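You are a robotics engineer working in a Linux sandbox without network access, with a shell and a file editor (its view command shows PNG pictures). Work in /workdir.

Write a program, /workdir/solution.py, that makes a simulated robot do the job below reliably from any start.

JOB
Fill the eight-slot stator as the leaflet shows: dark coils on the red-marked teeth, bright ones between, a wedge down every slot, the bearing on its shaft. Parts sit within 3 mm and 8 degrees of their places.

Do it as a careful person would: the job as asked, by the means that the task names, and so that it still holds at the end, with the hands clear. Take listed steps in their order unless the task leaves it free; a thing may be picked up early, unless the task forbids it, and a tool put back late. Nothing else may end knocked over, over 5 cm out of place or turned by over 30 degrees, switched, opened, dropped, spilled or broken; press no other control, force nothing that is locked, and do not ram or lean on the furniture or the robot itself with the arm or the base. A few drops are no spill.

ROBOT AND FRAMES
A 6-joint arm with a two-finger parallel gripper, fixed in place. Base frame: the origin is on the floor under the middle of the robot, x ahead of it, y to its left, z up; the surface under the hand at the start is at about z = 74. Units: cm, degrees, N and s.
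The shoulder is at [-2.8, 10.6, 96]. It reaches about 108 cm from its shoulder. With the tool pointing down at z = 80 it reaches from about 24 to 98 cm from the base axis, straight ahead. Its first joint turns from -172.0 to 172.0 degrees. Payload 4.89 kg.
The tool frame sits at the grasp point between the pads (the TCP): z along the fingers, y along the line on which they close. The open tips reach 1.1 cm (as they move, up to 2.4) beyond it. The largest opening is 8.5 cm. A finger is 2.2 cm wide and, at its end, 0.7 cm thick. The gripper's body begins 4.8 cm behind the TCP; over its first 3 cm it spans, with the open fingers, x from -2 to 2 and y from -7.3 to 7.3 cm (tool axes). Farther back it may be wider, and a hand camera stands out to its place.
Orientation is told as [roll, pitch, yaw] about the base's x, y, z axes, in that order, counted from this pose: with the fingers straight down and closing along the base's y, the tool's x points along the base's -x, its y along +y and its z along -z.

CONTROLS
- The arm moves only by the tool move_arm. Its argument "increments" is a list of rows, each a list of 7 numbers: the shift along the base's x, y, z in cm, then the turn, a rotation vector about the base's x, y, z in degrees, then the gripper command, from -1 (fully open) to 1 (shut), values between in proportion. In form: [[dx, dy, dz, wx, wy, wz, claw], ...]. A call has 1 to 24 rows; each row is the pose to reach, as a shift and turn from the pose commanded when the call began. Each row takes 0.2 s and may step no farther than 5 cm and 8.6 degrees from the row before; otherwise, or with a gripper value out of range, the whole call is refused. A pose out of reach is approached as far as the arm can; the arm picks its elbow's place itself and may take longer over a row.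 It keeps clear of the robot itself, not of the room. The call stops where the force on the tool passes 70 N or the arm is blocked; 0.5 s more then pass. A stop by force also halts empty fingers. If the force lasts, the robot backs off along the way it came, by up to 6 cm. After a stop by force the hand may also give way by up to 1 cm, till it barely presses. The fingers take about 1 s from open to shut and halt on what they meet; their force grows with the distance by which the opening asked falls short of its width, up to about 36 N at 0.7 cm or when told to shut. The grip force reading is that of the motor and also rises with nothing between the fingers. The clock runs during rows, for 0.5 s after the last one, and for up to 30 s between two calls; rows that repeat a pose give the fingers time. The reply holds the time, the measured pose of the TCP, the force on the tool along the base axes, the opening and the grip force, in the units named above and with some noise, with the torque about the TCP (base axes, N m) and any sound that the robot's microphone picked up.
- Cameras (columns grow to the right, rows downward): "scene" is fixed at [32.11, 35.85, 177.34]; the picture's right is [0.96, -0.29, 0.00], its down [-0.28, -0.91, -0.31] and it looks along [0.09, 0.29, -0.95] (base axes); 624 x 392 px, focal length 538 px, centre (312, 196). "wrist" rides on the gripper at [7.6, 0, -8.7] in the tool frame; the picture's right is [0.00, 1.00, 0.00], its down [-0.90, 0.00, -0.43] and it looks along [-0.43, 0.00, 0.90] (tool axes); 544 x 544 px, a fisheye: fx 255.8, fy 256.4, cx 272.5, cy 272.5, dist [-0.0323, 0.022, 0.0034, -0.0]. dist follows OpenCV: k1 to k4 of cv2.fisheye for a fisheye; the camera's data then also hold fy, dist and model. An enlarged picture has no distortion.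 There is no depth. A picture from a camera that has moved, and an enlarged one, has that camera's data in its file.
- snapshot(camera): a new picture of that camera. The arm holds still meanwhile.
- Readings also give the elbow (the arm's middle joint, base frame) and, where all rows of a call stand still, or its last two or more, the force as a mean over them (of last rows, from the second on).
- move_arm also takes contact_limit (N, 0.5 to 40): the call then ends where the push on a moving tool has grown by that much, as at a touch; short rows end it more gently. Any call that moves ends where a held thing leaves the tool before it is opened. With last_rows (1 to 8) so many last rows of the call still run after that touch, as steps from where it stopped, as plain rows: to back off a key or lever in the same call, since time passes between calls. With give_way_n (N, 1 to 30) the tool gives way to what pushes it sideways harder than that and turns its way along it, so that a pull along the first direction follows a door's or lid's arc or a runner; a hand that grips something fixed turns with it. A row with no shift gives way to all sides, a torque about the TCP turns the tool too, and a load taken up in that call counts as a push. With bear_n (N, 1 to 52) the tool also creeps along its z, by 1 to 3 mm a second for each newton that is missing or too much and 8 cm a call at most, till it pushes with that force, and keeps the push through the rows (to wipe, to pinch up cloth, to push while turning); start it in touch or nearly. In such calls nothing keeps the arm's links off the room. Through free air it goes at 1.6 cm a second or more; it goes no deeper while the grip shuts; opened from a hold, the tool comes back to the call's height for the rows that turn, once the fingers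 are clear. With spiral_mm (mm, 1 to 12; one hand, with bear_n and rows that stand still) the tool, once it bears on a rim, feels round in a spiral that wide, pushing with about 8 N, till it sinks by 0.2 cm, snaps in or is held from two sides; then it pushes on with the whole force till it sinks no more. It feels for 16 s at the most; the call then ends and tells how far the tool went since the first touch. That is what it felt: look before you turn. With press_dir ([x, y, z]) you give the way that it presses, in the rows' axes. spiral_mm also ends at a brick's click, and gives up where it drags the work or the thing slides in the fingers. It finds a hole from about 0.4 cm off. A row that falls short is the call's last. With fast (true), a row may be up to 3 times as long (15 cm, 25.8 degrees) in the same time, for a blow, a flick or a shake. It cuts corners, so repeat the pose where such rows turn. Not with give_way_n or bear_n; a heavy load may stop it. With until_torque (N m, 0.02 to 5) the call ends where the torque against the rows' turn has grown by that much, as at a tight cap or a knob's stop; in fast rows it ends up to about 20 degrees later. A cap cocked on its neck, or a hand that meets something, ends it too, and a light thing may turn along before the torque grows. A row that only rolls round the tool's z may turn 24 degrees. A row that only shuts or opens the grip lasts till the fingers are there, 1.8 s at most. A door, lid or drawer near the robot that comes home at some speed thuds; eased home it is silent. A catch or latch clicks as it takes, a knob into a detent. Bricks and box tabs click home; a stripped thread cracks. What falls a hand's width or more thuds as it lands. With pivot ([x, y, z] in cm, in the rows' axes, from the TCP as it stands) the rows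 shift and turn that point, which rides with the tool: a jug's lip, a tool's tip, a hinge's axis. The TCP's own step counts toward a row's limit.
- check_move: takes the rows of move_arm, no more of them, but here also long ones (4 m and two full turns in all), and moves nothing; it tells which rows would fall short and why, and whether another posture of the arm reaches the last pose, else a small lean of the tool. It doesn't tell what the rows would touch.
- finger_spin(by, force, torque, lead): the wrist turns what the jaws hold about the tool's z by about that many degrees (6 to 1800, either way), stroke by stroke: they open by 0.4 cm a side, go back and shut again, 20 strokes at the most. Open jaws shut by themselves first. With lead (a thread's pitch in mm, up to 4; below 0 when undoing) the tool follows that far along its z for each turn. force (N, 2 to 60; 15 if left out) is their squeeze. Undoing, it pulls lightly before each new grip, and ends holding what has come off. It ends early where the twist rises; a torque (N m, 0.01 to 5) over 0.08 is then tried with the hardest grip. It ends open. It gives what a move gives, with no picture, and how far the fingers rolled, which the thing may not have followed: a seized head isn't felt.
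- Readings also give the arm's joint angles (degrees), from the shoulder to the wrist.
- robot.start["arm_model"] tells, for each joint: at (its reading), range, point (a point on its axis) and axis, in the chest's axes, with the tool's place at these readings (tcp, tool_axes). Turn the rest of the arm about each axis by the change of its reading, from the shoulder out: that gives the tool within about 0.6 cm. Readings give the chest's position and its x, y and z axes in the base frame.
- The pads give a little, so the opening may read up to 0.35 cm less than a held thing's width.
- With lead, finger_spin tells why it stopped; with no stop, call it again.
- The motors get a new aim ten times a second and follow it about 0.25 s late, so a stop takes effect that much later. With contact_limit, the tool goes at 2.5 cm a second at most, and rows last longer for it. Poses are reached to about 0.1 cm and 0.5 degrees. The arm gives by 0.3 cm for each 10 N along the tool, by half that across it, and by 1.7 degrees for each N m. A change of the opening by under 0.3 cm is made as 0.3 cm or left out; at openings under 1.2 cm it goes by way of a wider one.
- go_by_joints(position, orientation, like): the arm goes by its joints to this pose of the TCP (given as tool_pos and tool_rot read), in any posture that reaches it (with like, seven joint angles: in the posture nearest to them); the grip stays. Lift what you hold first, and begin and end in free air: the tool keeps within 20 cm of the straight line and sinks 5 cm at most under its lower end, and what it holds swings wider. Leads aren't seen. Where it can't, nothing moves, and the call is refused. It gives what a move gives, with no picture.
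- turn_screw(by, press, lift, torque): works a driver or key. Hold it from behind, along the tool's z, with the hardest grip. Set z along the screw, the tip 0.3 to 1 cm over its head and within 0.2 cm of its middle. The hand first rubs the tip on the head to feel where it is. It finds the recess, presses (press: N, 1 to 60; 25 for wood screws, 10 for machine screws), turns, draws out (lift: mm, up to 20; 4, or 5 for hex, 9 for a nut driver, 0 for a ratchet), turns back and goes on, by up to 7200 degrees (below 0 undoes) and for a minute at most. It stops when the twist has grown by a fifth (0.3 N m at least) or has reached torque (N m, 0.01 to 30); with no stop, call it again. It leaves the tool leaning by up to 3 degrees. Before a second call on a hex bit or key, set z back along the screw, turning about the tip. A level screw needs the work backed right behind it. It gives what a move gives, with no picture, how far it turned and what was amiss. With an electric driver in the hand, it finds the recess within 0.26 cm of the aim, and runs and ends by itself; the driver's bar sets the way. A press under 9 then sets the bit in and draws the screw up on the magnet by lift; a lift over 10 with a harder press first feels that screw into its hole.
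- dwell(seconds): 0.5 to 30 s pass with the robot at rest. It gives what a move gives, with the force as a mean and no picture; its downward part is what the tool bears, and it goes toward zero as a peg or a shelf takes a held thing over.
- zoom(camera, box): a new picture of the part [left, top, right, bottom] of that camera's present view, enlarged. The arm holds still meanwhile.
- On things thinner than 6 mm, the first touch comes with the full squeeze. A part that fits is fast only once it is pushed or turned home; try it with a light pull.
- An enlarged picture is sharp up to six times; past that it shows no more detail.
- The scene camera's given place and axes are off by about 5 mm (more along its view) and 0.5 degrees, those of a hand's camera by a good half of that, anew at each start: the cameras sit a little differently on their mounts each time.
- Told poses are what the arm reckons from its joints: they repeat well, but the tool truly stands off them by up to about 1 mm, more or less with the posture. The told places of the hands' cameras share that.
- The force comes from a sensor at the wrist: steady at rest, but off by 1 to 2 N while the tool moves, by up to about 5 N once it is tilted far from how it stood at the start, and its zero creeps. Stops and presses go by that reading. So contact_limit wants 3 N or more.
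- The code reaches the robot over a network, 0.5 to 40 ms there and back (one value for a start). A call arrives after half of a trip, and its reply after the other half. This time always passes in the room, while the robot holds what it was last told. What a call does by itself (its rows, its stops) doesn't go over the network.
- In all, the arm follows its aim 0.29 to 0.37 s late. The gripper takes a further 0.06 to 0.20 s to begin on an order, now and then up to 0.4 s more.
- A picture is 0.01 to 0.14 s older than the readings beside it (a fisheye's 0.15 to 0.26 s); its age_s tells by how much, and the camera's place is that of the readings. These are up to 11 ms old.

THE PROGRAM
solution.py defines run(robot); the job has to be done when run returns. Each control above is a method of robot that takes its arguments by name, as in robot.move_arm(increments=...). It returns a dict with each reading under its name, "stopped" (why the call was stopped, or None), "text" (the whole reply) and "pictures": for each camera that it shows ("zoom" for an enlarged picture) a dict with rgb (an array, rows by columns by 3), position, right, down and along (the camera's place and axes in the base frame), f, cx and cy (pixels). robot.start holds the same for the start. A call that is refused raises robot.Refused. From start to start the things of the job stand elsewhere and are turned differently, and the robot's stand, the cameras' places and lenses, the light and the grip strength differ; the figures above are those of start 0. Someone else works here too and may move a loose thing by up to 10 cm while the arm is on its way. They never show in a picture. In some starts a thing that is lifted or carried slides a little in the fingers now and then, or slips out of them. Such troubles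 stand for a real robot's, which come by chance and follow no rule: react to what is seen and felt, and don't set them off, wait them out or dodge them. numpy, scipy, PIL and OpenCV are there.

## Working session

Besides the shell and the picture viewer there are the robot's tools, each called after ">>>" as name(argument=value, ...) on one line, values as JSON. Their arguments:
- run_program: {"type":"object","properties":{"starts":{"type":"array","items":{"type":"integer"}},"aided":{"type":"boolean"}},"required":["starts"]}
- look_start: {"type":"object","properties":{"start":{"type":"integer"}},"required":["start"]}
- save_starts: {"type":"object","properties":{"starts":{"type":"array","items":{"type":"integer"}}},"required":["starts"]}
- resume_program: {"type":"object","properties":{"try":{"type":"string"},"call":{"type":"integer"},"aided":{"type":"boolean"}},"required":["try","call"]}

Start 0 reads:
time_s: 0.0
tool_pos: [40.46, 46.05, 114.86]
tool_rot: [0.0, 0.0, 0.0]
contact_force: [0.0, 0.0, 0.0]
moment: [0.0, 0.0, 0.0]
finger_gap: 8.52
grasp_force: 0.1
joint angles: [39.7, 9.1, 0.0, 79.3, 88.4, 90.0, 39.7]
elbow: [10.71, 4.89, 138.0]
chest position: [-0.01, 0.01, 95.99]
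chest axes: [[1.0, 0.0, 0.0], [0.0, 1.0, 0.0], [0.0, 0.0, 1.0]]
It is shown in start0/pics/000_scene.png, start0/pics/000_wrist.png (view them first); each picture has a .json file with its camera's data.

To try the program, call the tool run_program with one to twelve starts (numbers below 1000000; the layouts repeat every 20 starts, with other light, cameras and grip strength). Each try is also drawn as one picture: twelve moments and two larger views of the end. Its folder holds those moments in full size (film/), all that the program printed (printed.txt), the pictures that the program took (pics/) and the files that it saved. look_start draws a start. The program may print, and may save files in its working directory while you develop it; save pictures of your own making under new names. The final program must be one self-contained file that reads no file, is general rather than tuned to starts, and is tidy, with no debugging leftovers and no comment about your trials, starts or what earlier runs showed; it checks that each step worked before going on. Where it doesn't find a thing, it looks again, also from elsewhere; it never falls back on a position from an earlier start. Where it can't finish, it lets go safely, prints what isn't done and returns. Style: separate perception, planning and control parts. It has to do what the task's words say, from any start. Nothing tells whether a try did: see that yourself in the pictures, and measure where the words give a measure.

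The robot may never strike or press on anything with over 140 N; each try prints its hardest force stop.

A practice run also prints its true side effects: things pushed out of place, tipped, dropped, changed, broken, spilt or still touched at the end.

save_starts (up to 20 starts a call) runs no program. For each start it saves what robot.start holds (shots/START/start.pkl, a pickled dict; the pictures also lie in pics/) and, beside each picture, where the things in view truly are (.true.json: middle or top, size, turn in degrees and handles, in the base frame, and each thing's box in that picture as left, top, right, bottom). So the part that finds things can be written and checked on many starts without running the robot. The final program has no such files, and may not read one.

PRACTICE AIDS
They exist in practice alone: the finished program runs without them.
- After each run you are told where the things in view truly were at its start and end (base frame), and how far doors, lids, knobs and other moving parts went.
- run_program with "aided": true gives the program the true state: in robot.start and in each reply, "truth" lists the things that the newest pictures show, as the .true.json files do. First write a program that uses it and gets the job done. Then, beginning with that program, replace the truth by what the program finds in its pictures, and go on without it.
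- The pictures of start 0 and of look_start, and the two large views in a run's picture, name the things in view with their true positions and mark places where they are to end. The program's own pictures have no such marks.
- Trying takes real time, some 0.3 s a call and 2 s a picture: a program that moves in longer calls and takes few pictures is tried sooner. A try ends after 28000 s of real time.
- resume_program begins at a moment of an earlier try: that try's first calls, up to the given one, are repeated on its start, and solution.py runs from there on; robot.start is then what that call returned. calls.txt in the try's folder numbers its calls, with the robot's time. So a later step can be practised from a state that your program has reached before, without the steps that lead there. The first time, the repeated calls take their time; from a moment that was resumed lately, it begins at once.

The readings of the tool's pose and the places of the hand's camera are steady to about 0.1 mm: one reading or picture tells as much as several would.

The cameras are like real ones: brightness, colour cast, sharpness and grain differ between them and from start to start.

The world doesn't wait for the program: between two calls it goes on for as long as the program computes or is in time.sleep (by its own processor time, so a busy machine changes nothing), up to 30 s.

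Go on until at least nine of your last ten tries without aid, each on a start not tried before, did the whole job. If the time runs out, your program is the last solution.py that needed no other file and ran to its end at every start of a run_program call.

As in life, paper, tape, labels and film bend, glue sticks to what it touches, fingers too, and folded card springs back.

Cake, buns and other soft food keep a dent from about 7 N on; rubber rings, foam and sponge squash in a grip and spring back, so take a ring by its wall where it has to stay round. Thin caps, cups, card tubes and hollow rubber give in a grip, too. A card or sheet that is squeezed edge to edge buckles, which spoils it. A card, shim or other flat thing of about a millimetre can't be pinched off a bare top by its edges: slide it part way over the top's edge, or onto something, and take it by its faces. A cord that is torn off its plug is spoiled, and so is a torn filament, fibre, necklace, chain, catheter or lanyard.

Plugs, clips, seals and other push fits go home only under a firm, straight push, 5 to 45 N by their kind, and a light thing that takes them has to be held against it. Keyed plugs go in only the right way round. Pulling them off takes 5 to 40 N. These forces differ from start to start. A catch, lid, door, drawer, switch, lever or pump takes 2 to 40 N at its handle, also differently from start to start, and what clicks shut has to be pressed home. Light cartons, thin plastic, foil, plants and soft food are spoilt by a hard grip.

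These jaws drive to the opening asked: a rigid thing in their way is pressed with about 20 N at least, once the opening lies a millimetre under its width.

```bash
cd /workdir; ls -laR . | head -50; cat start0/pics/*.json; nproc; free -g; python3 -V; pip list 2>/dev/null | head -50
```

```text
.:
total 16
drwxr-xr-x  4 agent agent 4096 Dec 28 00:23 .
drwxr-xr-x 22 root  root  4096 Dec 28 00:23 ..
drwxr-xr-x  2 agent agent 4096 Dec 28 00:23 pics
drwxr-xr-x  3 agent agent 4096 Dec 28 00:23 start0

./pics:
total 8
drwxr-xr-x 2 agent agent 4096 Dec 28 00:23 .
drwxr-xr-x 4 agent agent 4096 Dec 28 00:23 ..

./start0:
total 12
drwxr-xr-x 3 agent agent 4096 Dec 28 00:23 .
drwxr-xr-x 4 agent agent 4096 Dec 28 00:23 ..
drwxr-xr-x 2 agent agent 4096 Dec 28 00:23 pics

./start0/pics:
total 808
drwxr-xr-x 2 agent agent   4096 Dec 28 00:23 .
drwxr-xr-x 3 agent agent   4096 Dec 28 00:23 ..
-rw-r--r-- 1 agent agent    193 Jan  1  1970 000_scene.json
-rw-r--r-- 1 agent agent 365680 Jan  1  1970 000_scene.png
-rw-r--r-- 1 agent agent    254 Jan  1  1970 000_wrist.json
-rw-r--r-- 1 agent agent 438594 Jan  1  1970 000_wrist.png
{"position": [32.11, 35.85, 177.34], "right": [0.9564, -0.2922, 0.0], "down": [-0.278, -0.9098, -0.3081], "along": [0.09, 0.2947, -0.9514], "f": 538.5, "cx": 312.0, "cy": 196.0, "age_s": 0.022}{"position": [32.85, 45.99, 123.48], "right": [-0.0, 1.0, 0.0], "down": [0.9023, -0.0, 0.431], "along": [0.431, -0.0, -0.9023], "f": 255.8, "cx": 272.5, "cy": 272.5, "fy": 256.4, "dist": [-0.0323, 0.022, 0.0034, -0.0], "model": "fisheye", "age_s": 0.209}2
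               total        used        free      shared  buff/cache   available
Mem:               3           0           3           0           0           3
Swap:              0           0           0
Python 3.13.15
```

View /workdir/start0/pics/000_scene.png

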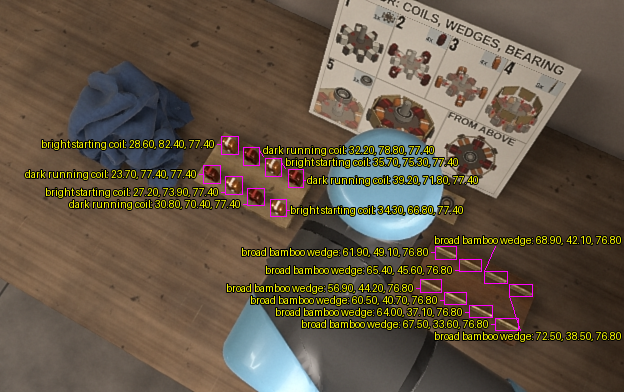

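View /workdir/start0/pics/000_wrist.png

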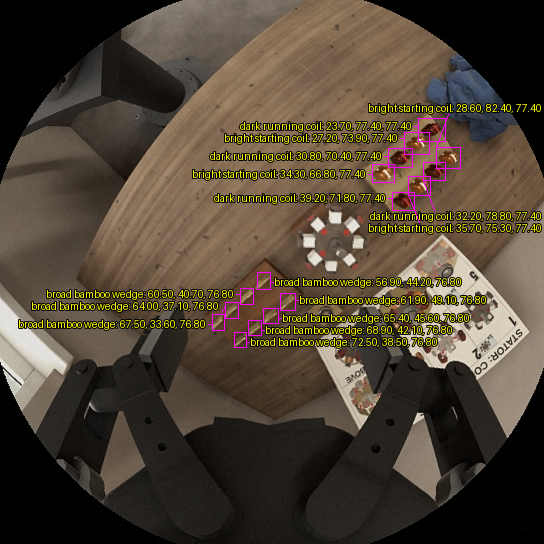

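>>> save_starts(starts=[0,1,2,3,4,5,6,7,8,9])

```text
shots/0: start.pkl, pics/000_scene.true.json, pics/000_wrist.true.json
shots/1: start.pkl, pics/000_scene.true.json, pics/000_wrist.true.json
shots/2: start.pkl, pics/000_scene.true.json, pics/000_wrist.true.json
shots/3: start.pkl, pics/000_scene.true.json, pics/000_wrist.true.json
shots/4: start.pkl, pics/000_scene.true.json, pics/000_wrist.true.json
shots/5: start.pkl, pics/000_scene.true.json, pics/000_wrist.true.json
shots/6: start.pkl, pics/000_scene.true.json, pics/000_wrist.true.json
shots/7: start.pkl, pics/000_scene.true.json, pics/000_wrist.true.json
shots/8: start.pkl, pics/000_scene.true.json, pics/000_wrist.true.json
shots/9: start.pkl, pics/000_scene.true.json, pics/000_wrist.true.json
```

>>> look_start(start=1)

```text
time_s: 0.0
tool_pos: [42.53, 45.75, 105.93]
tool_rot: [-0.1, 0.1, 0.1]
contact_force: [0.0, 0.0, 0.0]
moment: [0.0, 0.0, 0.0]
finger_gap: 8.53
grasp_force: 0.0
joint angles: [38.2, 11.6, 0.0, 89.4, 100.9, 90.0, 38.1]
elbow: [12.3, 5.79, 137.59]
chest position: [0.01, -0.01, 96.0]
chest axes: [[1.0, 0.0, 0.0], [0.0, 1.0, 0.0], [0.0, 0.0, 1.0]]
pictures: runs/002_start1/pics/000_scene.png, runs/002_start1/pics/000_wrist.png
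```

```bash
cd /workdir; ls -R shots/0; cat shots/0/pics/000_wrist.true.json; echo; python3 -c "
import pickle
d=pickle.load(open('shots/0/start.pkl','rb'))
for k,v in d.items():
    if k=='pictures':
        for c,p in v.items(): print(c,{a:(b.shape if a=='rgb' else b) for a,b in p.items()})
    else: print(k,v)
"; python3 -c "import cv2,scipy,numpy;print(cv2.__version__,scipy.__version__,numpy.__version__)"
```

```text
shots/0:
pics
start.pkl

shots/0/pics:
000_scene.json
000_scene.png
000_scene.true.json
000_wrist.json
000_wrist.png
000_wrist.true.json
{"time_s": 0.0, "things": [{"name": "dark running coil", "centre": [23.7, 77.4, 77.4], "size": [1.6, 2.6, 4.4], "yaw": 45.0, "tilt": 0, "foot_top_z": [75.2, 79.6], "box": [418, 118, 445, 141]}, {"name": "broad bamboo wedge", "centre": [56.9, 44.2, 76.8], "size": [0.3, 3.8, 3.2], "yaw": 45.0, "tilt": 0, "foot_top_z": [75.2, 78.4], "box": [257, 272, 270, 289]}, {"name": "bright starting coil", "centre": [28.6, 82.4, 77.4], "size": [1.6, 2.6, 4.4], "yaw": 45.0, "tilt": 0, "foot_top_z": [75.2, 79.6], "box": [436, 147, 460, 168]}, {"name": "broad bamboo wedge", "centre": [60.5, 40.7, 76.8], "size": [0.3, 3.8, 3.2], "yaw": 45.0, "tilt": 0, "foot_top_z": [75.2, 78.4], "box": [240, 288, 253, 304]}, {"name": "dark running coil", "centre": [32.2, 78.8, 77.4], "size": [1.6, 2.6, 4.4], "yaw": 45.0, "tilt": 0, "foot_top_z": [75.2, 79.6], "box": [423, 162, 445, 180]}, {"name": "broad bamboo wedge", "centre": [64.0, 37.1, 76.8], "size": [0.3, 3.8, 3.2], "yaw": 45.0, "tilt": 0, "foot_top_z": [75.2, 78.4], "box": [225, 302, 238, 318]}, {"name": "bright starting coil", "centre": [27.2, 73.9, 77.4], "size": [1.6, 2.6, 4.4], "yaw": 45.0, "tilt": 0, "foot_top_z": [75.2, 79.6], "box": [404, 132, 429, 154]}, {"name": "broad bamboo wedge", "centre":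 [67.5, 33.6, 76.8], "size": [0.3, 3.8, 3.2], "yaw": 45.0, "tilt": 0, "foot_top_z": [75.2, 78.4], "box": [212, 314, 224, 330]}, {"name": "dark running coil", "centre": [30.8, 70.4, 77.4], "size": [1.6, 2.6, 4.4], "yaw": 45.0, "tilt": 0, "foot_top_z": [75.2, 79.6], "box": [388, 148, 412, 167]}, {"name": "broad bamboo wedge", "centre": [61.9, 49.1, 76.8], "size": [0.3, 3.8, 3.2], "yaw": 45.0, "tilt": 0, "foot_top_z": [75.2, 78.4], "box": [280, 293, 295, 310]}, {"name": "bright starting coil", "centre": [35.7, 75.3, 77.4], "size": [1.6, 2.6, 4.4], "yaw": 45.0, "tilt": 0, "foot_top_z": [75.2, 79.6], "box": [408, 176, 430, 195]}, {"name": "broad bamboo wedge", "centre": [65.4, 45.6, 76.8], "size": [0.3, 3.8, 3.2], "yaw": 45.0, "tilt": 0, "foot_top_z": [75.2, 78.4], "box": [263, 308, 278, 323]}, {"name": "dark running coil", "centre": [39.2, 71.8, 77.4], "size": [1.6, 2.6, 4.4], "yaw": 45.0, "tilt": 0, "foot_top_z": [75.2, 79.6], "box": [392, 192, 414, 210]}, {"name": "broad bamboo wedge", "centre": [68.9, 42.1, 76.8], "size": [0.3, 3.8, 3.2], "yaw": 45.0, "tilt": 0, "foot_top_z": [75.2, 78.4], "box": [248, 320, 261, 335]}, {"name": "bright starting coil", "centre": [34.3, 66.8, 77.4], "size": [1.6, 2.6, 4.4], "yaw": 45.0, "tilt": 0, "foot_top_z": [75.2, 79.6], "box": [372, 164, 394, 182]}, {"name": "broad bamboo wedge", "centre": [72.5, 38.5, 76.8], "size": [0.3, 3.8, 3.2], "yaw": 45.0, "tilt": 0, "foot_top_z": [75.2, 78.4], "box": [234, 332, 246, 347]}]}
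stopped None
text time_s: 0.0
tool_pos: [40.46, 46.05, 114.86]
tool_rot: [0.0, 0.0, 0.0]
contact_force: [0.0, 0.0, 0.0]
moment: [0.0, 0.0, 0.0]
finger_gap: 8.52
grasp_force: 0.1
joint angles: [39.7, 9.1, 0.0, 79.3, 88.4, 90.0, 39.7]
elbow: [10.71, 4.89, 138.0]
chest position: [-0.01, 0.01, 95.99]
chest axes: [[1.0, 0.0, 0.0], [0.0, 1.0, 0.0], [0.0, 0.0, 1.0]]
time_s 0.0
tool_pos [40.46, 46.05, 114.86]
tool_rot [0.0, 0.0, 0.0]
contact_force [0.0, 0.0, 0.0]
moment [0.0, 0.0, 0.0]
finger_gap 8.52
grasp_force 0.1
joint angles [39.7, 9.1, 0.0, 79.3, 88.4, 90.0, 39.7]
elbow [10.71, 4.89, 138.0]
chest position [-0.01, 0.01, 95.99]
chest axes [[1.0, 0.0, 0.0], [0.0, 1.0, 0.0], [0.0, 0.0, 1.0]]
scene {'position': array([ 32.11,  35.85, 177.34]), 'right': array([ 0.9564, -0.2922,  0.    ]), 'down': array([-0.278 , -0.9098, -0.3081]), 'along': array([ 0.09  ,  0.2947, -0.9514]), 'f': 538.5, 'cx': 312.0, 'cy': 196.0, 'age_s': 0.022, 'rgb': (392, 624, 3)}
wrist {'position': array([ 32.85,  45.99, 123.48]), 'right': array([-0.,  1.,  0.]), 'down': array([ 0.9023, -0.    ,  0.431 ]), 'along': array([ 0.431 , -0.    , -0.9023]), 'f': 255.8, 'cx': 272.5, 'cy': 272.5, 'fy': 256.4, 'dist': array([-0.0323,  0.022 ,  0.0034, -0.    ]), 'model': 'fisheye', 'age_s': 0.209, 'rgb': (544, 544, 3)}
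arm_model {'at': [39.71, 9.14, 0.0, 79.25, 88.4, 90.02, 39.72], 'range': [[-170.0, 170.0], [-95.0, 112.0], [0.0, 0.0], [2.0, 164.0], [-66.0, 273.0], [-170.0, 170.0], [-175.0, 175.0]], 'point': [[6.0, 0.0, 0.0], [-2.82, 10.62, 0.0], [-2.82, 10.62, 0.0], [10.75, 4.85, 41.96], [40.89, 29.89, 43.06], [32.77, 39.66, 43.06], [40.47, 46.05, 33.06]], 'axis': [[0.0, 0.0, 1.0], [-0.639, 0.7692, 0.0], [0.0, 0.0, 0.0], [-0.639, 0.7692, 0.0], [0.639, -0.7692, 0.0], [-0.7692, -0.639, -0.0002], [0.0004, -0.0001, -1.0]], 'slides': [False, False, False, False, False, False, False], 'tcp': [40.47, 46.05, 18.86], 'tool_axes': [[-1.0, 0.0001, -0.0004], [0.0001, 1.0, -0.0001], [0.0004, -0.0001, -1.0]]}
4.12.0 1.16.1 2.3.5
```

View /workdir/runs/002_start1/pics/000_scene.png

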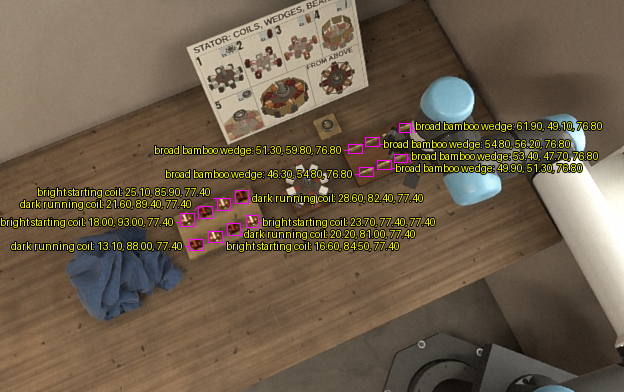

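View /workdir/runs/002_start1/pics/000_wrist.png

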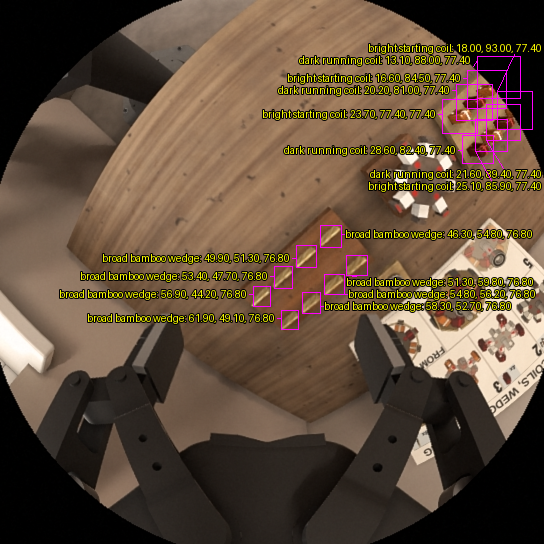

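>>> save_starts(starts=[10,11,12,13,14,15,16,17,18,19])

```text
shots/10: start.pkl, pics/000_scene.true.json, pics/000_wrist.true.json
shots/11: start.pkl, pics/000_scene.true.json, pics/000_wrist.true.json
shots/12: start.pkl, pics/000_scene.true.json, pics/000_wrist.true.json
shots/13: start.pkl, pics/000_scene.true.json, pics/000_wrist.true.json
shots/14: start.pkl, pics/000_scene.true.json, pics/000_wrist.true.json
shots/15: start.pkl, pics/000_scene.true.json, pics/000_wrist.true.json
shots/16: start.pkl, pics/000_scene.true.json, pics/000_wrist.true.json
shots/17: start.pkl, pics/000_scene.true.json, pics/000_wrist.true.json
shots/18: start.pkl, pics/000_scene.true.json, pics/000_wrist.true.json
shots/19: start.pkl, pics/000_scene.true.json, pics/000_wrist.true.json
```

```bash
cd /workdir; cat > survey.py <<'E'
import pickle, json, numpy as np, cv2
ims=[];ws=[]
for s in range(20):
    d=pickle.load(open(f'shots/{s}/start.pkl','rb'))
    th={}
    for c in ('scene','wrist'):
        for t in json.load(open(f'shots/{s}/pics/000_{c}.true.json'))['things']:
            th[(t['name'],tuple(t['centre']))]=t
    names={}
    for (n,c),t in th.items(): names.setdefault(n,[]).append(t)
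    print(s,d['tool_pos'],d['tool_rot'],d['chest position'],d['pictures']['scene']['position'],d['pictures']['scene']['f'],d['pictures']['wrist']['f'], d['arm_model']['point'][1])
    for n,l in names.items():
        print('   ',n,len(l),np.mean([t['centre'] for t in l],0).round(1),l[0]['size'],sorted(set(t['yaw'] for t in l)))
    ims.append(d['pictures']['scene']['rgb']); ws.append(d['pictures']['wrist']['rgb'])
for k in range(2):
    m=np.vstack([np.hstack((ims+[ims[0]*0]*4)[k*12+r*3:k*12+r*3+3]) for r in range(4)])
    cv2.imwrite(f'pics/scenes{k}.png',m[...,::-1])
    m=np.vstack([np.hstack((ws+[ws[0]*0]*4)[k*12+r*4:k*12+r*4+4]) for r in range(3)])
    cv2.imwrite(f'pics/wrists{k}.png',m[...,::-1])
E
python3 survey.py
```

```text
0 [40.46, 46.05, 114.86] [0.0, 0.0, 0.0] [-0.01, 0.01, 95.99] [ 32.11  35.85 177.34] 538.5 255.8 [-2.82, 10.62, 0.0]
    dark running coil 4 [31.5 74.6 77.4] [1.6, 2.6, 4.4] [45.0]
    broad bamboo wedge 8 [64.7 41.4 76.8] [0.3, 3.8, 3.2] [45.0]
    bright starting coil 4 [31.4 74.6 77.4] [1.6, 2.6, 4.4] [45.0]
1 [42.53, 45.75, 105.93] [-0.1, 0.1, 0.1] [0.01, -0.01, 96.0] [  0.64  52.55 210.08] 538.5 255.8 [-2.53, 10.85, 0.0]
    dark running coil 4 [20.9 85.2 77.4] [1.6, 2.6, 4.4] [45.0]
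    broad bamboo wedge 8 [54.1 52.  76.8] [0.3, 3.8, 3.2] [45.0]
    bright starting coil 4 [20.8 85.2 77.4] [1.6, 2.6, 4.4] [45.0]
2 [34.24, 39.64, 116.21] [0.0, 0.0, 0.0] [0.01, -0.01, 96.0] [ 20.94  60.01 177.48] 455.2 255.8 [-2.6, 10.79, 0.0]
    dark running coil 4 [27.9 85.2 77.4] [1.6, 2.6, 4.4] [45.0]
    broad bamboo wedge 8 [61.2 52.  76.8] [0.3, 3.8, 3.2] [45.0]
    bright starting coil 4 [28.  85.2 77.4] [1.6, 2.6, 4.4] [45.0]
3 [2.82, 53.15, 108.66] [-0.2, 0.1, 0.3] [-0.01, 0.02, 95.99] [ 12.47  40.71 178.63] 538.5 255.8 [-7.54, 2.68, 0.0]
    dark running coil 4 [17.3 74.6 77.4] [1.6, 2.6, 4.4] [45.0]
    broad bamboo wedge 8 [50.6 41.4 76.8] [0.3, 3.8, 3.2] [45.0]
    bright starting coil 4 [17.4 74.6 77.4] [1.6, 2.6, 4.4] [45.0]
4 [21.67, 44.5, 113.26] [0.0, 0.0, 0.0] [-0.0, -0.01, 95.98] [ 16.72  40.84 177.21] 538.5 255.8 [-5.18, 8.09, 0.0]
    dark running coil 4 [20.9 71.  77.4] [1.6, 2.6, 4.4] [45.0]
    broad bamboo wedge 8 [54.1 37.8 76.8] [0.3, 3.8, 3.2] [45.0]
    bright starting coil 4 [20.8 71.1 77.4] [1.6, 2.6, 4.4] [45.0]
5 [59.79, -18.63, 114.58] [0.0, 0.0, 0.1] [0.0, -0.01, 96.0] [ 25.85  16.95 180.13] 510.3 255.8 [13.46, 11.61, 0.0]
    dark running coil 4 [60.  45.5 77.4] [1.6, 2.6, 4.4] [0.0]
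    broad bamboo wedge 8 [60.  -1.5 76.8] [0.3, 3.8, 3.2] [0.0]
    bright starting coil 4 [60.  45.5 77.4] [1.6, 2.6, 4.4] [0.0]
6 [35.9, 43.04, 115.23] [0.0, 0.0, 0.0] [-0.02, 0.0, 95.99] [ 36.42  44.72 175.07] 386.3 255.8 [-2.94, 10.51, 0.0]
    dark running coil 4 [60.  40.5 77.4] [1.6, 2.6, 4.4] [0.0]
    broad bamboo wedge 8 [60.  -6.5 76.8] [0.3, 3.8, 3.2] [0.0]
    bright starting coil 4 [60.  40.5 77.4] [1.6, 2.6, 4.4] [0.0]
7 [58.5, 20.43, 109.33] [0.0, 0.0, 0.0] [-0.01, 0.01, 96.01] [ 26.17  46.2  182.37] 445.3 255.8 [4.2, 13.68, 0.0]
    dark running coil 4 [24.4 81.6 77.4] [1.6, 2.6, 4.4] [45.0]
    broad bamboo wedge 8 [57.6 48.4 76.8] [0.3, 3.8, 3.2] [45.0]
    bright starting coil 4 [24.4 81.7 77.4] [1.6, 2.6, 4.4] [45.0]
8 [44.06, 44.46, 109.05] [0.0, 0.0, 0.1] [0.01, 0.01, 96.0] [ 39.46  27.99 176.39] 496.3 255.8 [-2.15, 11.14, 0.0]
    dark running coil 4 [27.9 78.2 77.4] [1.6, 2.6, 4.4] [45.0]
    broad bamboo wedge 8 [61.2 44.9 76.8] [0.3, 3.8, 3.2] [45.0]
    bright starting coil 4 [28.  78.1 77.4] [1.6, 2.6, 4.4] [45.0]
9 [35.98, 43.02, 113.04] [0.1, -0.1, 0.0] [0.01, -0.01, 96.0] [ 34.97  13.56 176.09] 464.3 255.8 [-2.93, 10.52, 0.0]
    dark running coil 4 [60.  40.5 77.4] [1.6, 2.6, 4.4] [0.0]
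    broad bamboo wedge 8 [60.  -6.5 76.8] [0.3, 3.8, 3.2] [0.0]
    bright starting coil 4 [60.  40.5 77.4] [1.6, 2.6, 4.4] [0.0]
10 [33.6, 38.39, 113.07] [0.0, 0.0, 0.0] [-0.0, -0.0, 95.99] [-21.94  83.11 140.23] 444.1 255.8 [-2.46, 10.9, 0.0]
    dark running coil 4 [27.9 71.  77.4] [1.6, 2.6, 4.4] [45.0]
    broad bamboo wedge 8 [61.2 37.8 76.8] [0.3, 3.8, 3.2] [45.0]
    bright starting coil 4 [28.  71.1 77.4] [1.6, 2.6, 4.4] [45.0]
11 [58.96, -2.5, 108.17] [0.0, -0.1, 0.0] [0.01, 0.01, 96.0] [ 36.75  27.7  177.27] 488.8 255.8 [10.12, 13.17, 0.0]
    dark running coil 4 [60.  45.5 77.4] [1.6, 2.6, 4.4] [0.0]
    broad bamboo wedge 8 [60.  -1.5 76.8] [0.3, 3.8, 3.2] [0.0]
    bright starting coil 4 [60.  45.5 77.4] [1.6, 2.6, 4.4] [0.0]
12 [35.56, 49.89, 108.4] [0.0, 0.0, 0.0] [-0.0, 0.01, 96.0] [ 29.35   5.29 178.95] 530.6 255.8 [-3.93, 9.59, 0.0]
    dark running coil 4 [60.  35.5 77.4] [1.6, 2.6, 4.4] [0.0]
    broad bamboo wedge 8 [ 60.  -11.5  76.8] [0.3, 3.8, 3.2] [0.0]
    bright starting coil 4 [60.  35.5 77.4] [1.6, 2.6, 4.4] [0.0]
13 [48.83, 13.89, 113.41] [0.1, 0.0, 0.0] [-0.02, -0.01, 96.01] [ 11.15  49.04 186.71] 442.5 255.8 [5.85, 13.8, 0.0]
    dark running coil 4 [24.4 88.8 77.4] [1.6, 2.6, 4.4] [45.0]
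    broad bamboo wedge 8 [57.6 55.5 76.8] [0.3, 3.8, 3.2] [45.0]
    bright starting coil 4 [24.4 88.7 77.4] [1.6, 2.6, 4.4] [45.0]
14 [-0.92, 60.98, 106.51] [0.0, 0.0, 0.0] [-0.01, -0.02, 95.99] [ 30.23  36.15 182.47] 519.7 255.8 [-7.72, 1.48, 0.0]
    dark running coil 4 [31.5 74.6 77.4] [1.6, 2.6, 4.4] [45.0]
    broad bamboo wedge 8 [64.7 41.4 76.8] [0.3, 3.8, 3.2] [45.0]
    bright starting coil 4 [31.4 74.6 77.4] [1.6, 2.6, 4.4] [45.0]
15 [17.62, 48.15, 110.07] [0.1, 0.0, 0.0] [0.0, -0.0, 96.0] [ 23.76  37.69 177.97] 514.8 255.8 [-6.04, 6.75, 0.0]
    dark running coil 4 [13.8 78.2 77.4] [1.6, 2.6, 4.4] [45.0]
    broad bamboo wedge 8 [47.  44.9 76.8] [0.3, 3.8, 3.2] [45.0]
    bright starting coil 4 [13.8 78.1 77.4] [1.6, 2.6, 4.4] [45.0]
16 [41.41, 37.83, 116.05] [0.0, 0.0, 0.0] [0.0, 0.01, 96.02] [ 38.07  -5.94 173.54] 407.6 255.8 [-1.29, 11.71, 0.0]
    dark running coil 4 [60.  40.5 77.4] [1.6, 2.6, 4.4] [0.0]
    broad bamboo wedge 8 [60.  -6.5 76.8] [0.3, 3.8, 3.2] [0.0]
    bright starting coil 4 [60.  40.5 77.4] [1.6, 2.6, 4.4] [0.0]
17 [21.81, 39.56, 109.37] [0.0, 0.0, 0.0] [-0.01, -0.01, 95.99] [ 23.43  57.57 176.78] 408.0 255.8 [-4.56, 8.89, 0.0]
    dark running coil 4 [35.  78.2 77.4] [1.6, 2.6, 4.4] [45.0]
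    broad bamboo wedge 8 [68.2 44.9 76.8] [0.3, 3.8, 3.2] [45.0]
    bright starting coil 4 [35.  78.1 77.4] [1.6, 2.6, 4.4] [45.0]
18 [16.48, 59.94, 106.16] [0.0, 0.0, 0.0] [0.0, -0.01, 96.02] [ 11.58  55.87 178.45] 538.5 255.8 [-6.74, 5.31, 0.0]
    dark running coil 4 [13.8 85.2 77.4] [1.6, 2.6, 4.4] [45.0]
    broad bamboo wedge 8 [47.  52.  76.8] [0.3, 3.8, 3.2] [45.0]
    bright starting coil 4 [13.8 85.2 77.4] [1.6, 2.6, 4.4] [45.0]
19 [-6.29, 51.99, 107.01] [0.0, 0.0, 0.0] [-0.01, 0.01, 96.01] [ 12.82  38.57 180.65] 538.5 255.8 [-7.8, 0.29, 0.0]
    dark running coil 4 [27.9 78.2 77.4] [1.6, 2.6, 4.4] [45.0]
    broad bamboo wedge 8 [61.2 44.9 76.8] [0.3, 3.8, 3.2] [45.0]
    bright starting coil 4 [28.  78.1 77.4] [1.6, 2.6, 4.4] [45.0]
```

View /workdir/pics/scenes0.png

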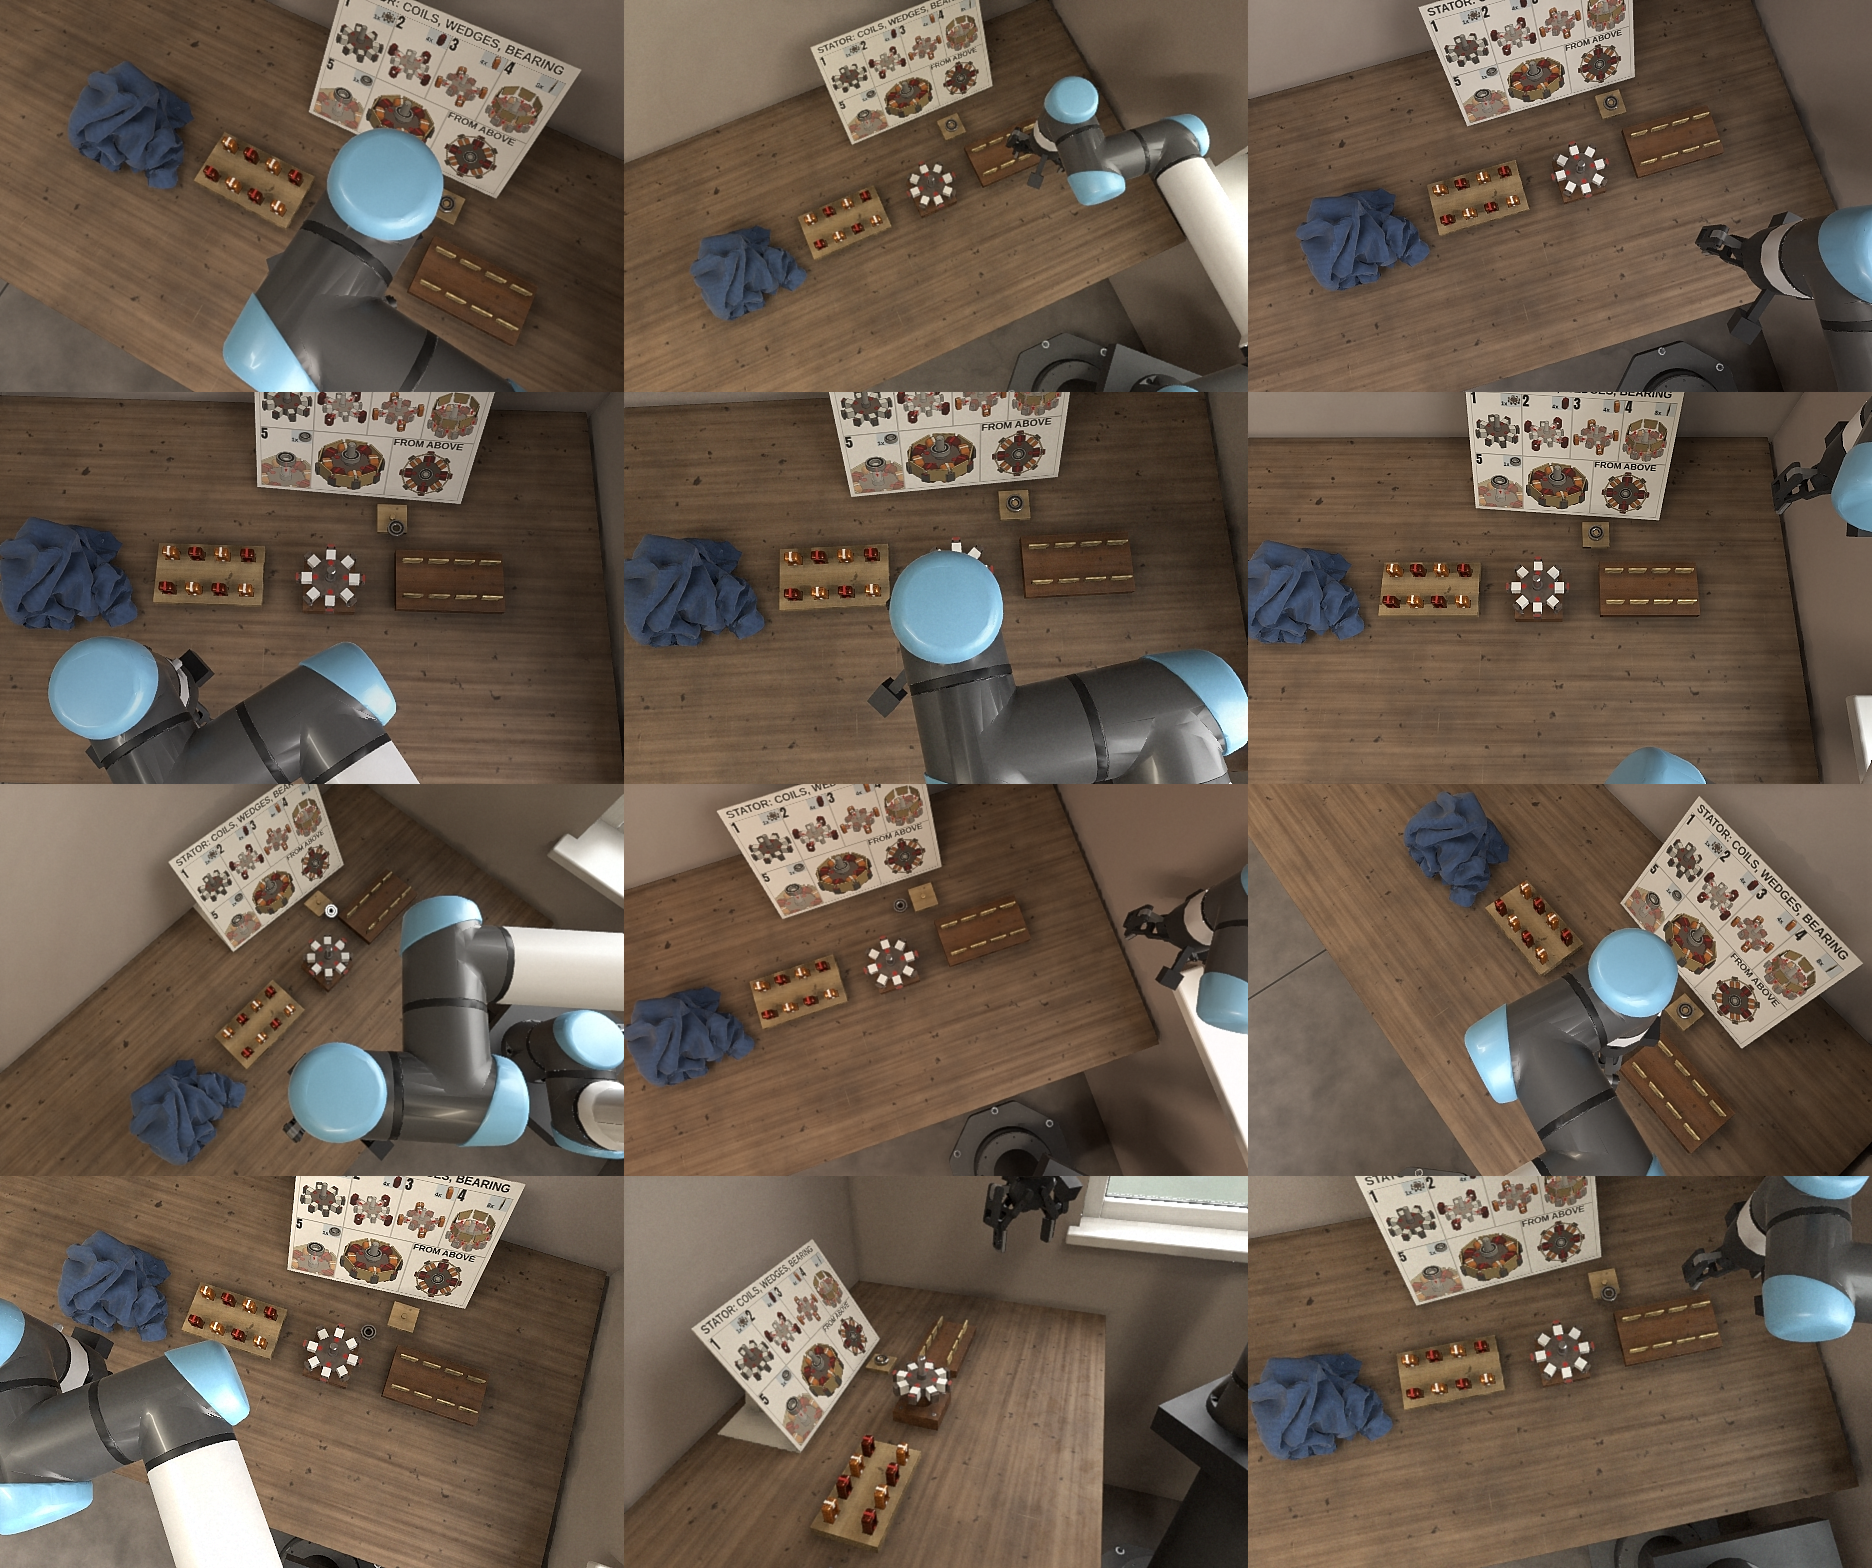

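View /workdir/pics/wrists0.png

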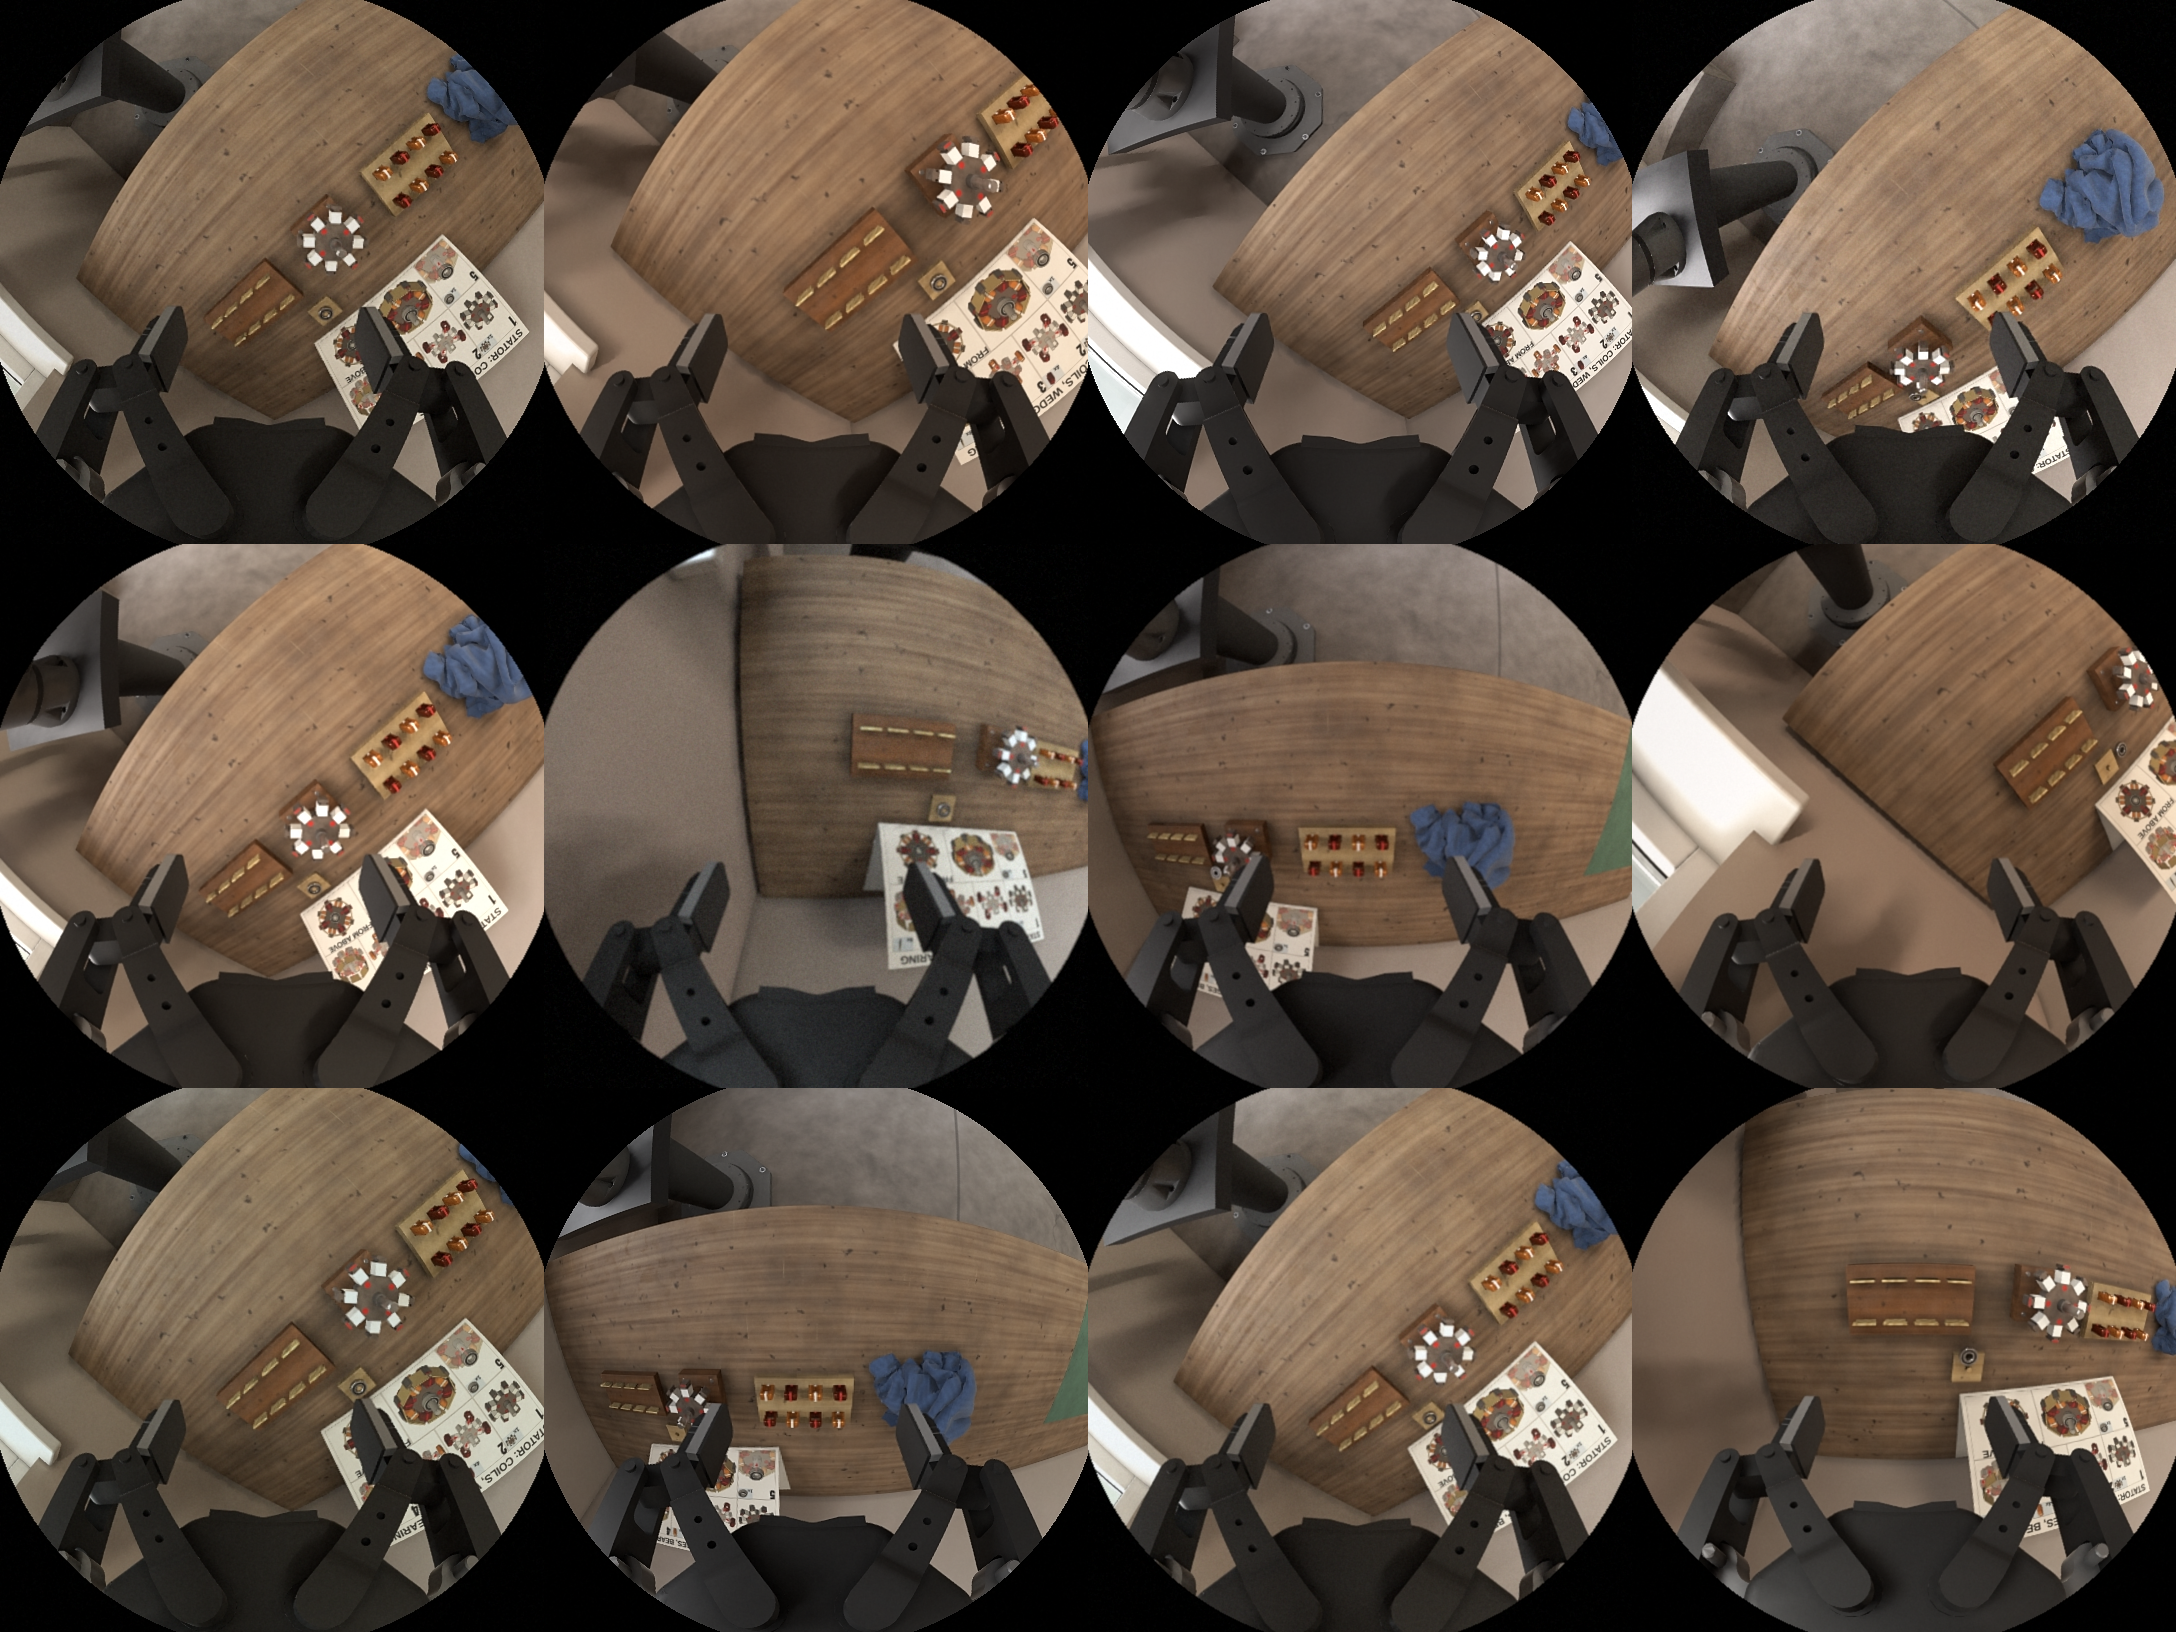

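```bash
cd /workdir; cat > solution.py <<'E'
import numpy as np, cv2
def run(robot):
    print(robot.start.get('truth'))
    for box in ([170,0,400,135],[300,135,365,200],[335,80,390,130],[170,150,290,240],[370,100,490,190],[190,10,260,70],[250,0,320,60],[200,70,290,130],[270,50,340,110],[320,30,390,100],[300,0,390,50]):
        r=robot.zoom(camera='scene',box=box)
        p=r['pictures']['zoom']; print(box,p['rgb'].shape,{k:v for k,v in p.items() if k!='rgb'})
    print(r['text'])
E
```

```text
(no output)
```

>>> run_program(starts=[2], aided=true)

```text
start 2: the program ran to its end; ended at 0 s after 11 calls; force stops 0; side effects: none; picture: runs/004_start2/film.png
truly, at the start (base frame, cm): dark running coil middle [20.2, 88.0, 77.4], turned 45.0 degrees; broad bamboo wedge middle [53.4, 54.8, 76.8], turned 45.0 degrees; bright starting coil middle [25.1, 93.0, 77.4], turned 45.0 degrees; broad bamboo wedge middle [56.9, 51.3, 76.8], turned 45.0 degrees; dark running coil middle [28.6, 89.4, 77.4], turned 45.0 degrees; broad bamboo wedge middle [60.5, 47.7, 76.8], turned 45.0 degrees; bright starting coil middle [23.7, 84.5, 77.4], turned 45.0 degrees; broad bamboo wedge middle [64.0, 44.2, 76.8], turned 45.0 degrees; dark running coil middle [27.2, 81.0, 77.4], turned 45.0 degrees; broad bamboo wedge middle [58.3, 59.7, 76.8], turned 45.0 degrees; bright starting coil middle [32.2, 85.9, 77.4], turned 45.0 degrees; broad bamboo wedge middle [61.9, 56.2, 76.8], turned 45.0 degrees; dark running coil middle [35.7, 82.4, 77.4], turned 45.0 degrees; broad bamboo wedge middle [65.4, 52.7, 76.8], turned 45.0 degrees; bright starting coil middle [30.8, 77.4, 77.4], turned 45.0 degrees; broad bamboo wedge middle [68.9, 49.1, 76.8], turned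 45.0 degrees
truly, at the end (base frame, cm): dark running coil middle [20.2, 88.0, 77.4], turned 45.0 degrees; broad bamboo wedge middle [53.4, 54.8, 76.8], turned 45.0 degrees; bright starting coil middle [25.1, 93.0, 77.4], turned 45.0 degrees; broad bamboo wedge middle [56.9, 51.3, 76.8], turned 45.0 degrees; dark running coil middle [28.6, 89.4, 77.4], turned 45.0 degrees; broad bamboo wedge middle [60.5, 47.7, 76.8], turned 45.0 degrees; bright starting coil middle [23.7, 84.5, 77.4], turned 45.0 degrees; broad bamboo wedge middle [64.0, 44.2, 76.8], turned 45.0 degrees; dark running coil middle [27.2, 81.0, 77.4], turned 45.0 degrees; broad bamboo wedge middle [58.3, 59.7, 76.8], turned 45.0 degrees; bright starting coil middle [32.2, 85.9, 77.4], turned 45.0 degrees; broad bamboo wedge middle [61.9, 56.2, 76.8], turned 45.0 degrees; dark running coil middle [35.7, 82.4, 77.4], turned 45.0 degrees; broad bamboo wedge middle [65.4, 52.7, 76.8], turned 45.0 degrees; bright starting coil middle [30.8, 77.4, 77.4], turned 45.0 degrees; broad bamboo wedge middle [68.9, 49.1, 76.8], turned 45.0 degrees
8.4, 'cy': 367.9, 'age_s': 0.096}
[335, 80, 390, 130] (392, 624, 3) {'position': array([ 20.94,  60.01, 177.48]), 'right': array([ 0.4724, -0.8814,  0.    ]), 'down': array([-0.8669, -0.4646, -0.1808]), 'along': array([ 0.1594,  0.0854, -0.9835]), 'f': 3568.5, 'cx': -83.9, 'cy': 909.4, 'age_s': 0.116}
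[170, 150, 290, 240] (392, 624, 3) {'position': array([ 20.94,  60.01, 177.48]), 'right': array([ 0.4724, -0.8814,  0.    ]), 'down': array([-0.8669, -0.4646, -0.1808]), 'along': array([ 0.1594,  0.0854, -0.9835]), 'f': 1982.5, 'cx': 669.2, 'cy': 200.4, 'age_s': 0.103}
[370, 100, 490, 190] (392, 624, 3) {'position': array([ 20.94,  60.01, 177.48]), 'right': array([ 0.4724, -0.8814,  0.    ]), 'down': array([-0.8669, -0.4646, -0.1808]), 'along': array([ 0.1594,  0.0854, -0.9835]), 'f': 1982.5, 'cx': -202.0, 'cy': 418.1, 'age_s': 0.089}
[190, 10, 260, 70] (392, 624, 3) {'position': array([ 20.94,  60.01, 177.48]), 'right': array([ 0.4724, -0.8814,  0.    ]), 'down': array([-0.8669, -0.4646, -0.1808]), 'along': array([ 0.1594,  0.0854, -0.9835]), 'f': 2973.7, 'cx': 880.4, 'cy': 1215.2, 'age_s': 0.109}
[250, 0, 320, 60] (392, 624, 3) {'position': array([ 20.94,  60.01, 177.48]), 'right': array([ 0.4724, -0.8814,  0.    ]), 'down': array([-0.8669, -0.4646, -0.1808]), 'along': array([ 0.1594,  0.0854, -0.9835]), 'f': 2973.7, 'cx': 488.4, 'cy': 1280.5, 'age_s': 0.119}
[200, 70, 290, 130] (392, 624, 3) {'position': array([ 20.94,  60.01, 177.48]), 'right': array([ 0.4724, -0.8814,  0.    ]), 'down': array([-0.8669, -0.4646, -0.1808]), 'along': array([ 0.1594,  0.0854, -0.9835]), 'f': 2973.7, 'cx': 749.7, 'cy': 823.2, 'age_s': 0.096}
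[270, 50, 340, 110] (392, 624, 3) {'position': array([ 20.94,  60.01, 177.48]), 'right': array([ 0.4724, -0.8814,  0.    ]), 'down': array([-0.8669, -0.4646, -0.1808]), 'along': array([ 0.1594,  0.0854, -0.9835]), 'f': 2973.7, 'cx': 357.7, 'cy': 953.9, 'age_s': 0.093}
[320, 30, 390, 100] (392, 624, 3) {'position': array([ 20.94,  60.01, 177.48]), 'right': array([ 0.4724, -0.8814,  0.    ]), 'down': array([-0.8669, -0.4646, -0.1808]), 'along': array([ 0.1594,  0.0854, -0.9835]), 'f': 2548.9, 'cx': 71.2, 'cy': 929.6, 'age_s': 0.103}
[300, 0, 390, 50] (392, 624, 3) {'position': array([ 20.94,  60.01, 177.48]), 'right': array([ 0.4724, -0.8814,  0.    ]), 'down': array([-0.8669, -0.4646, -0.1808]), 'along': array([ 0.1594,  0.0854, -0.9835]), 'f': 3155.8, 'cx': 83.2, 'cy': 1358.9, 'age_s': 0.089}
6.93 times; it has an f, cx and cy of its own
```

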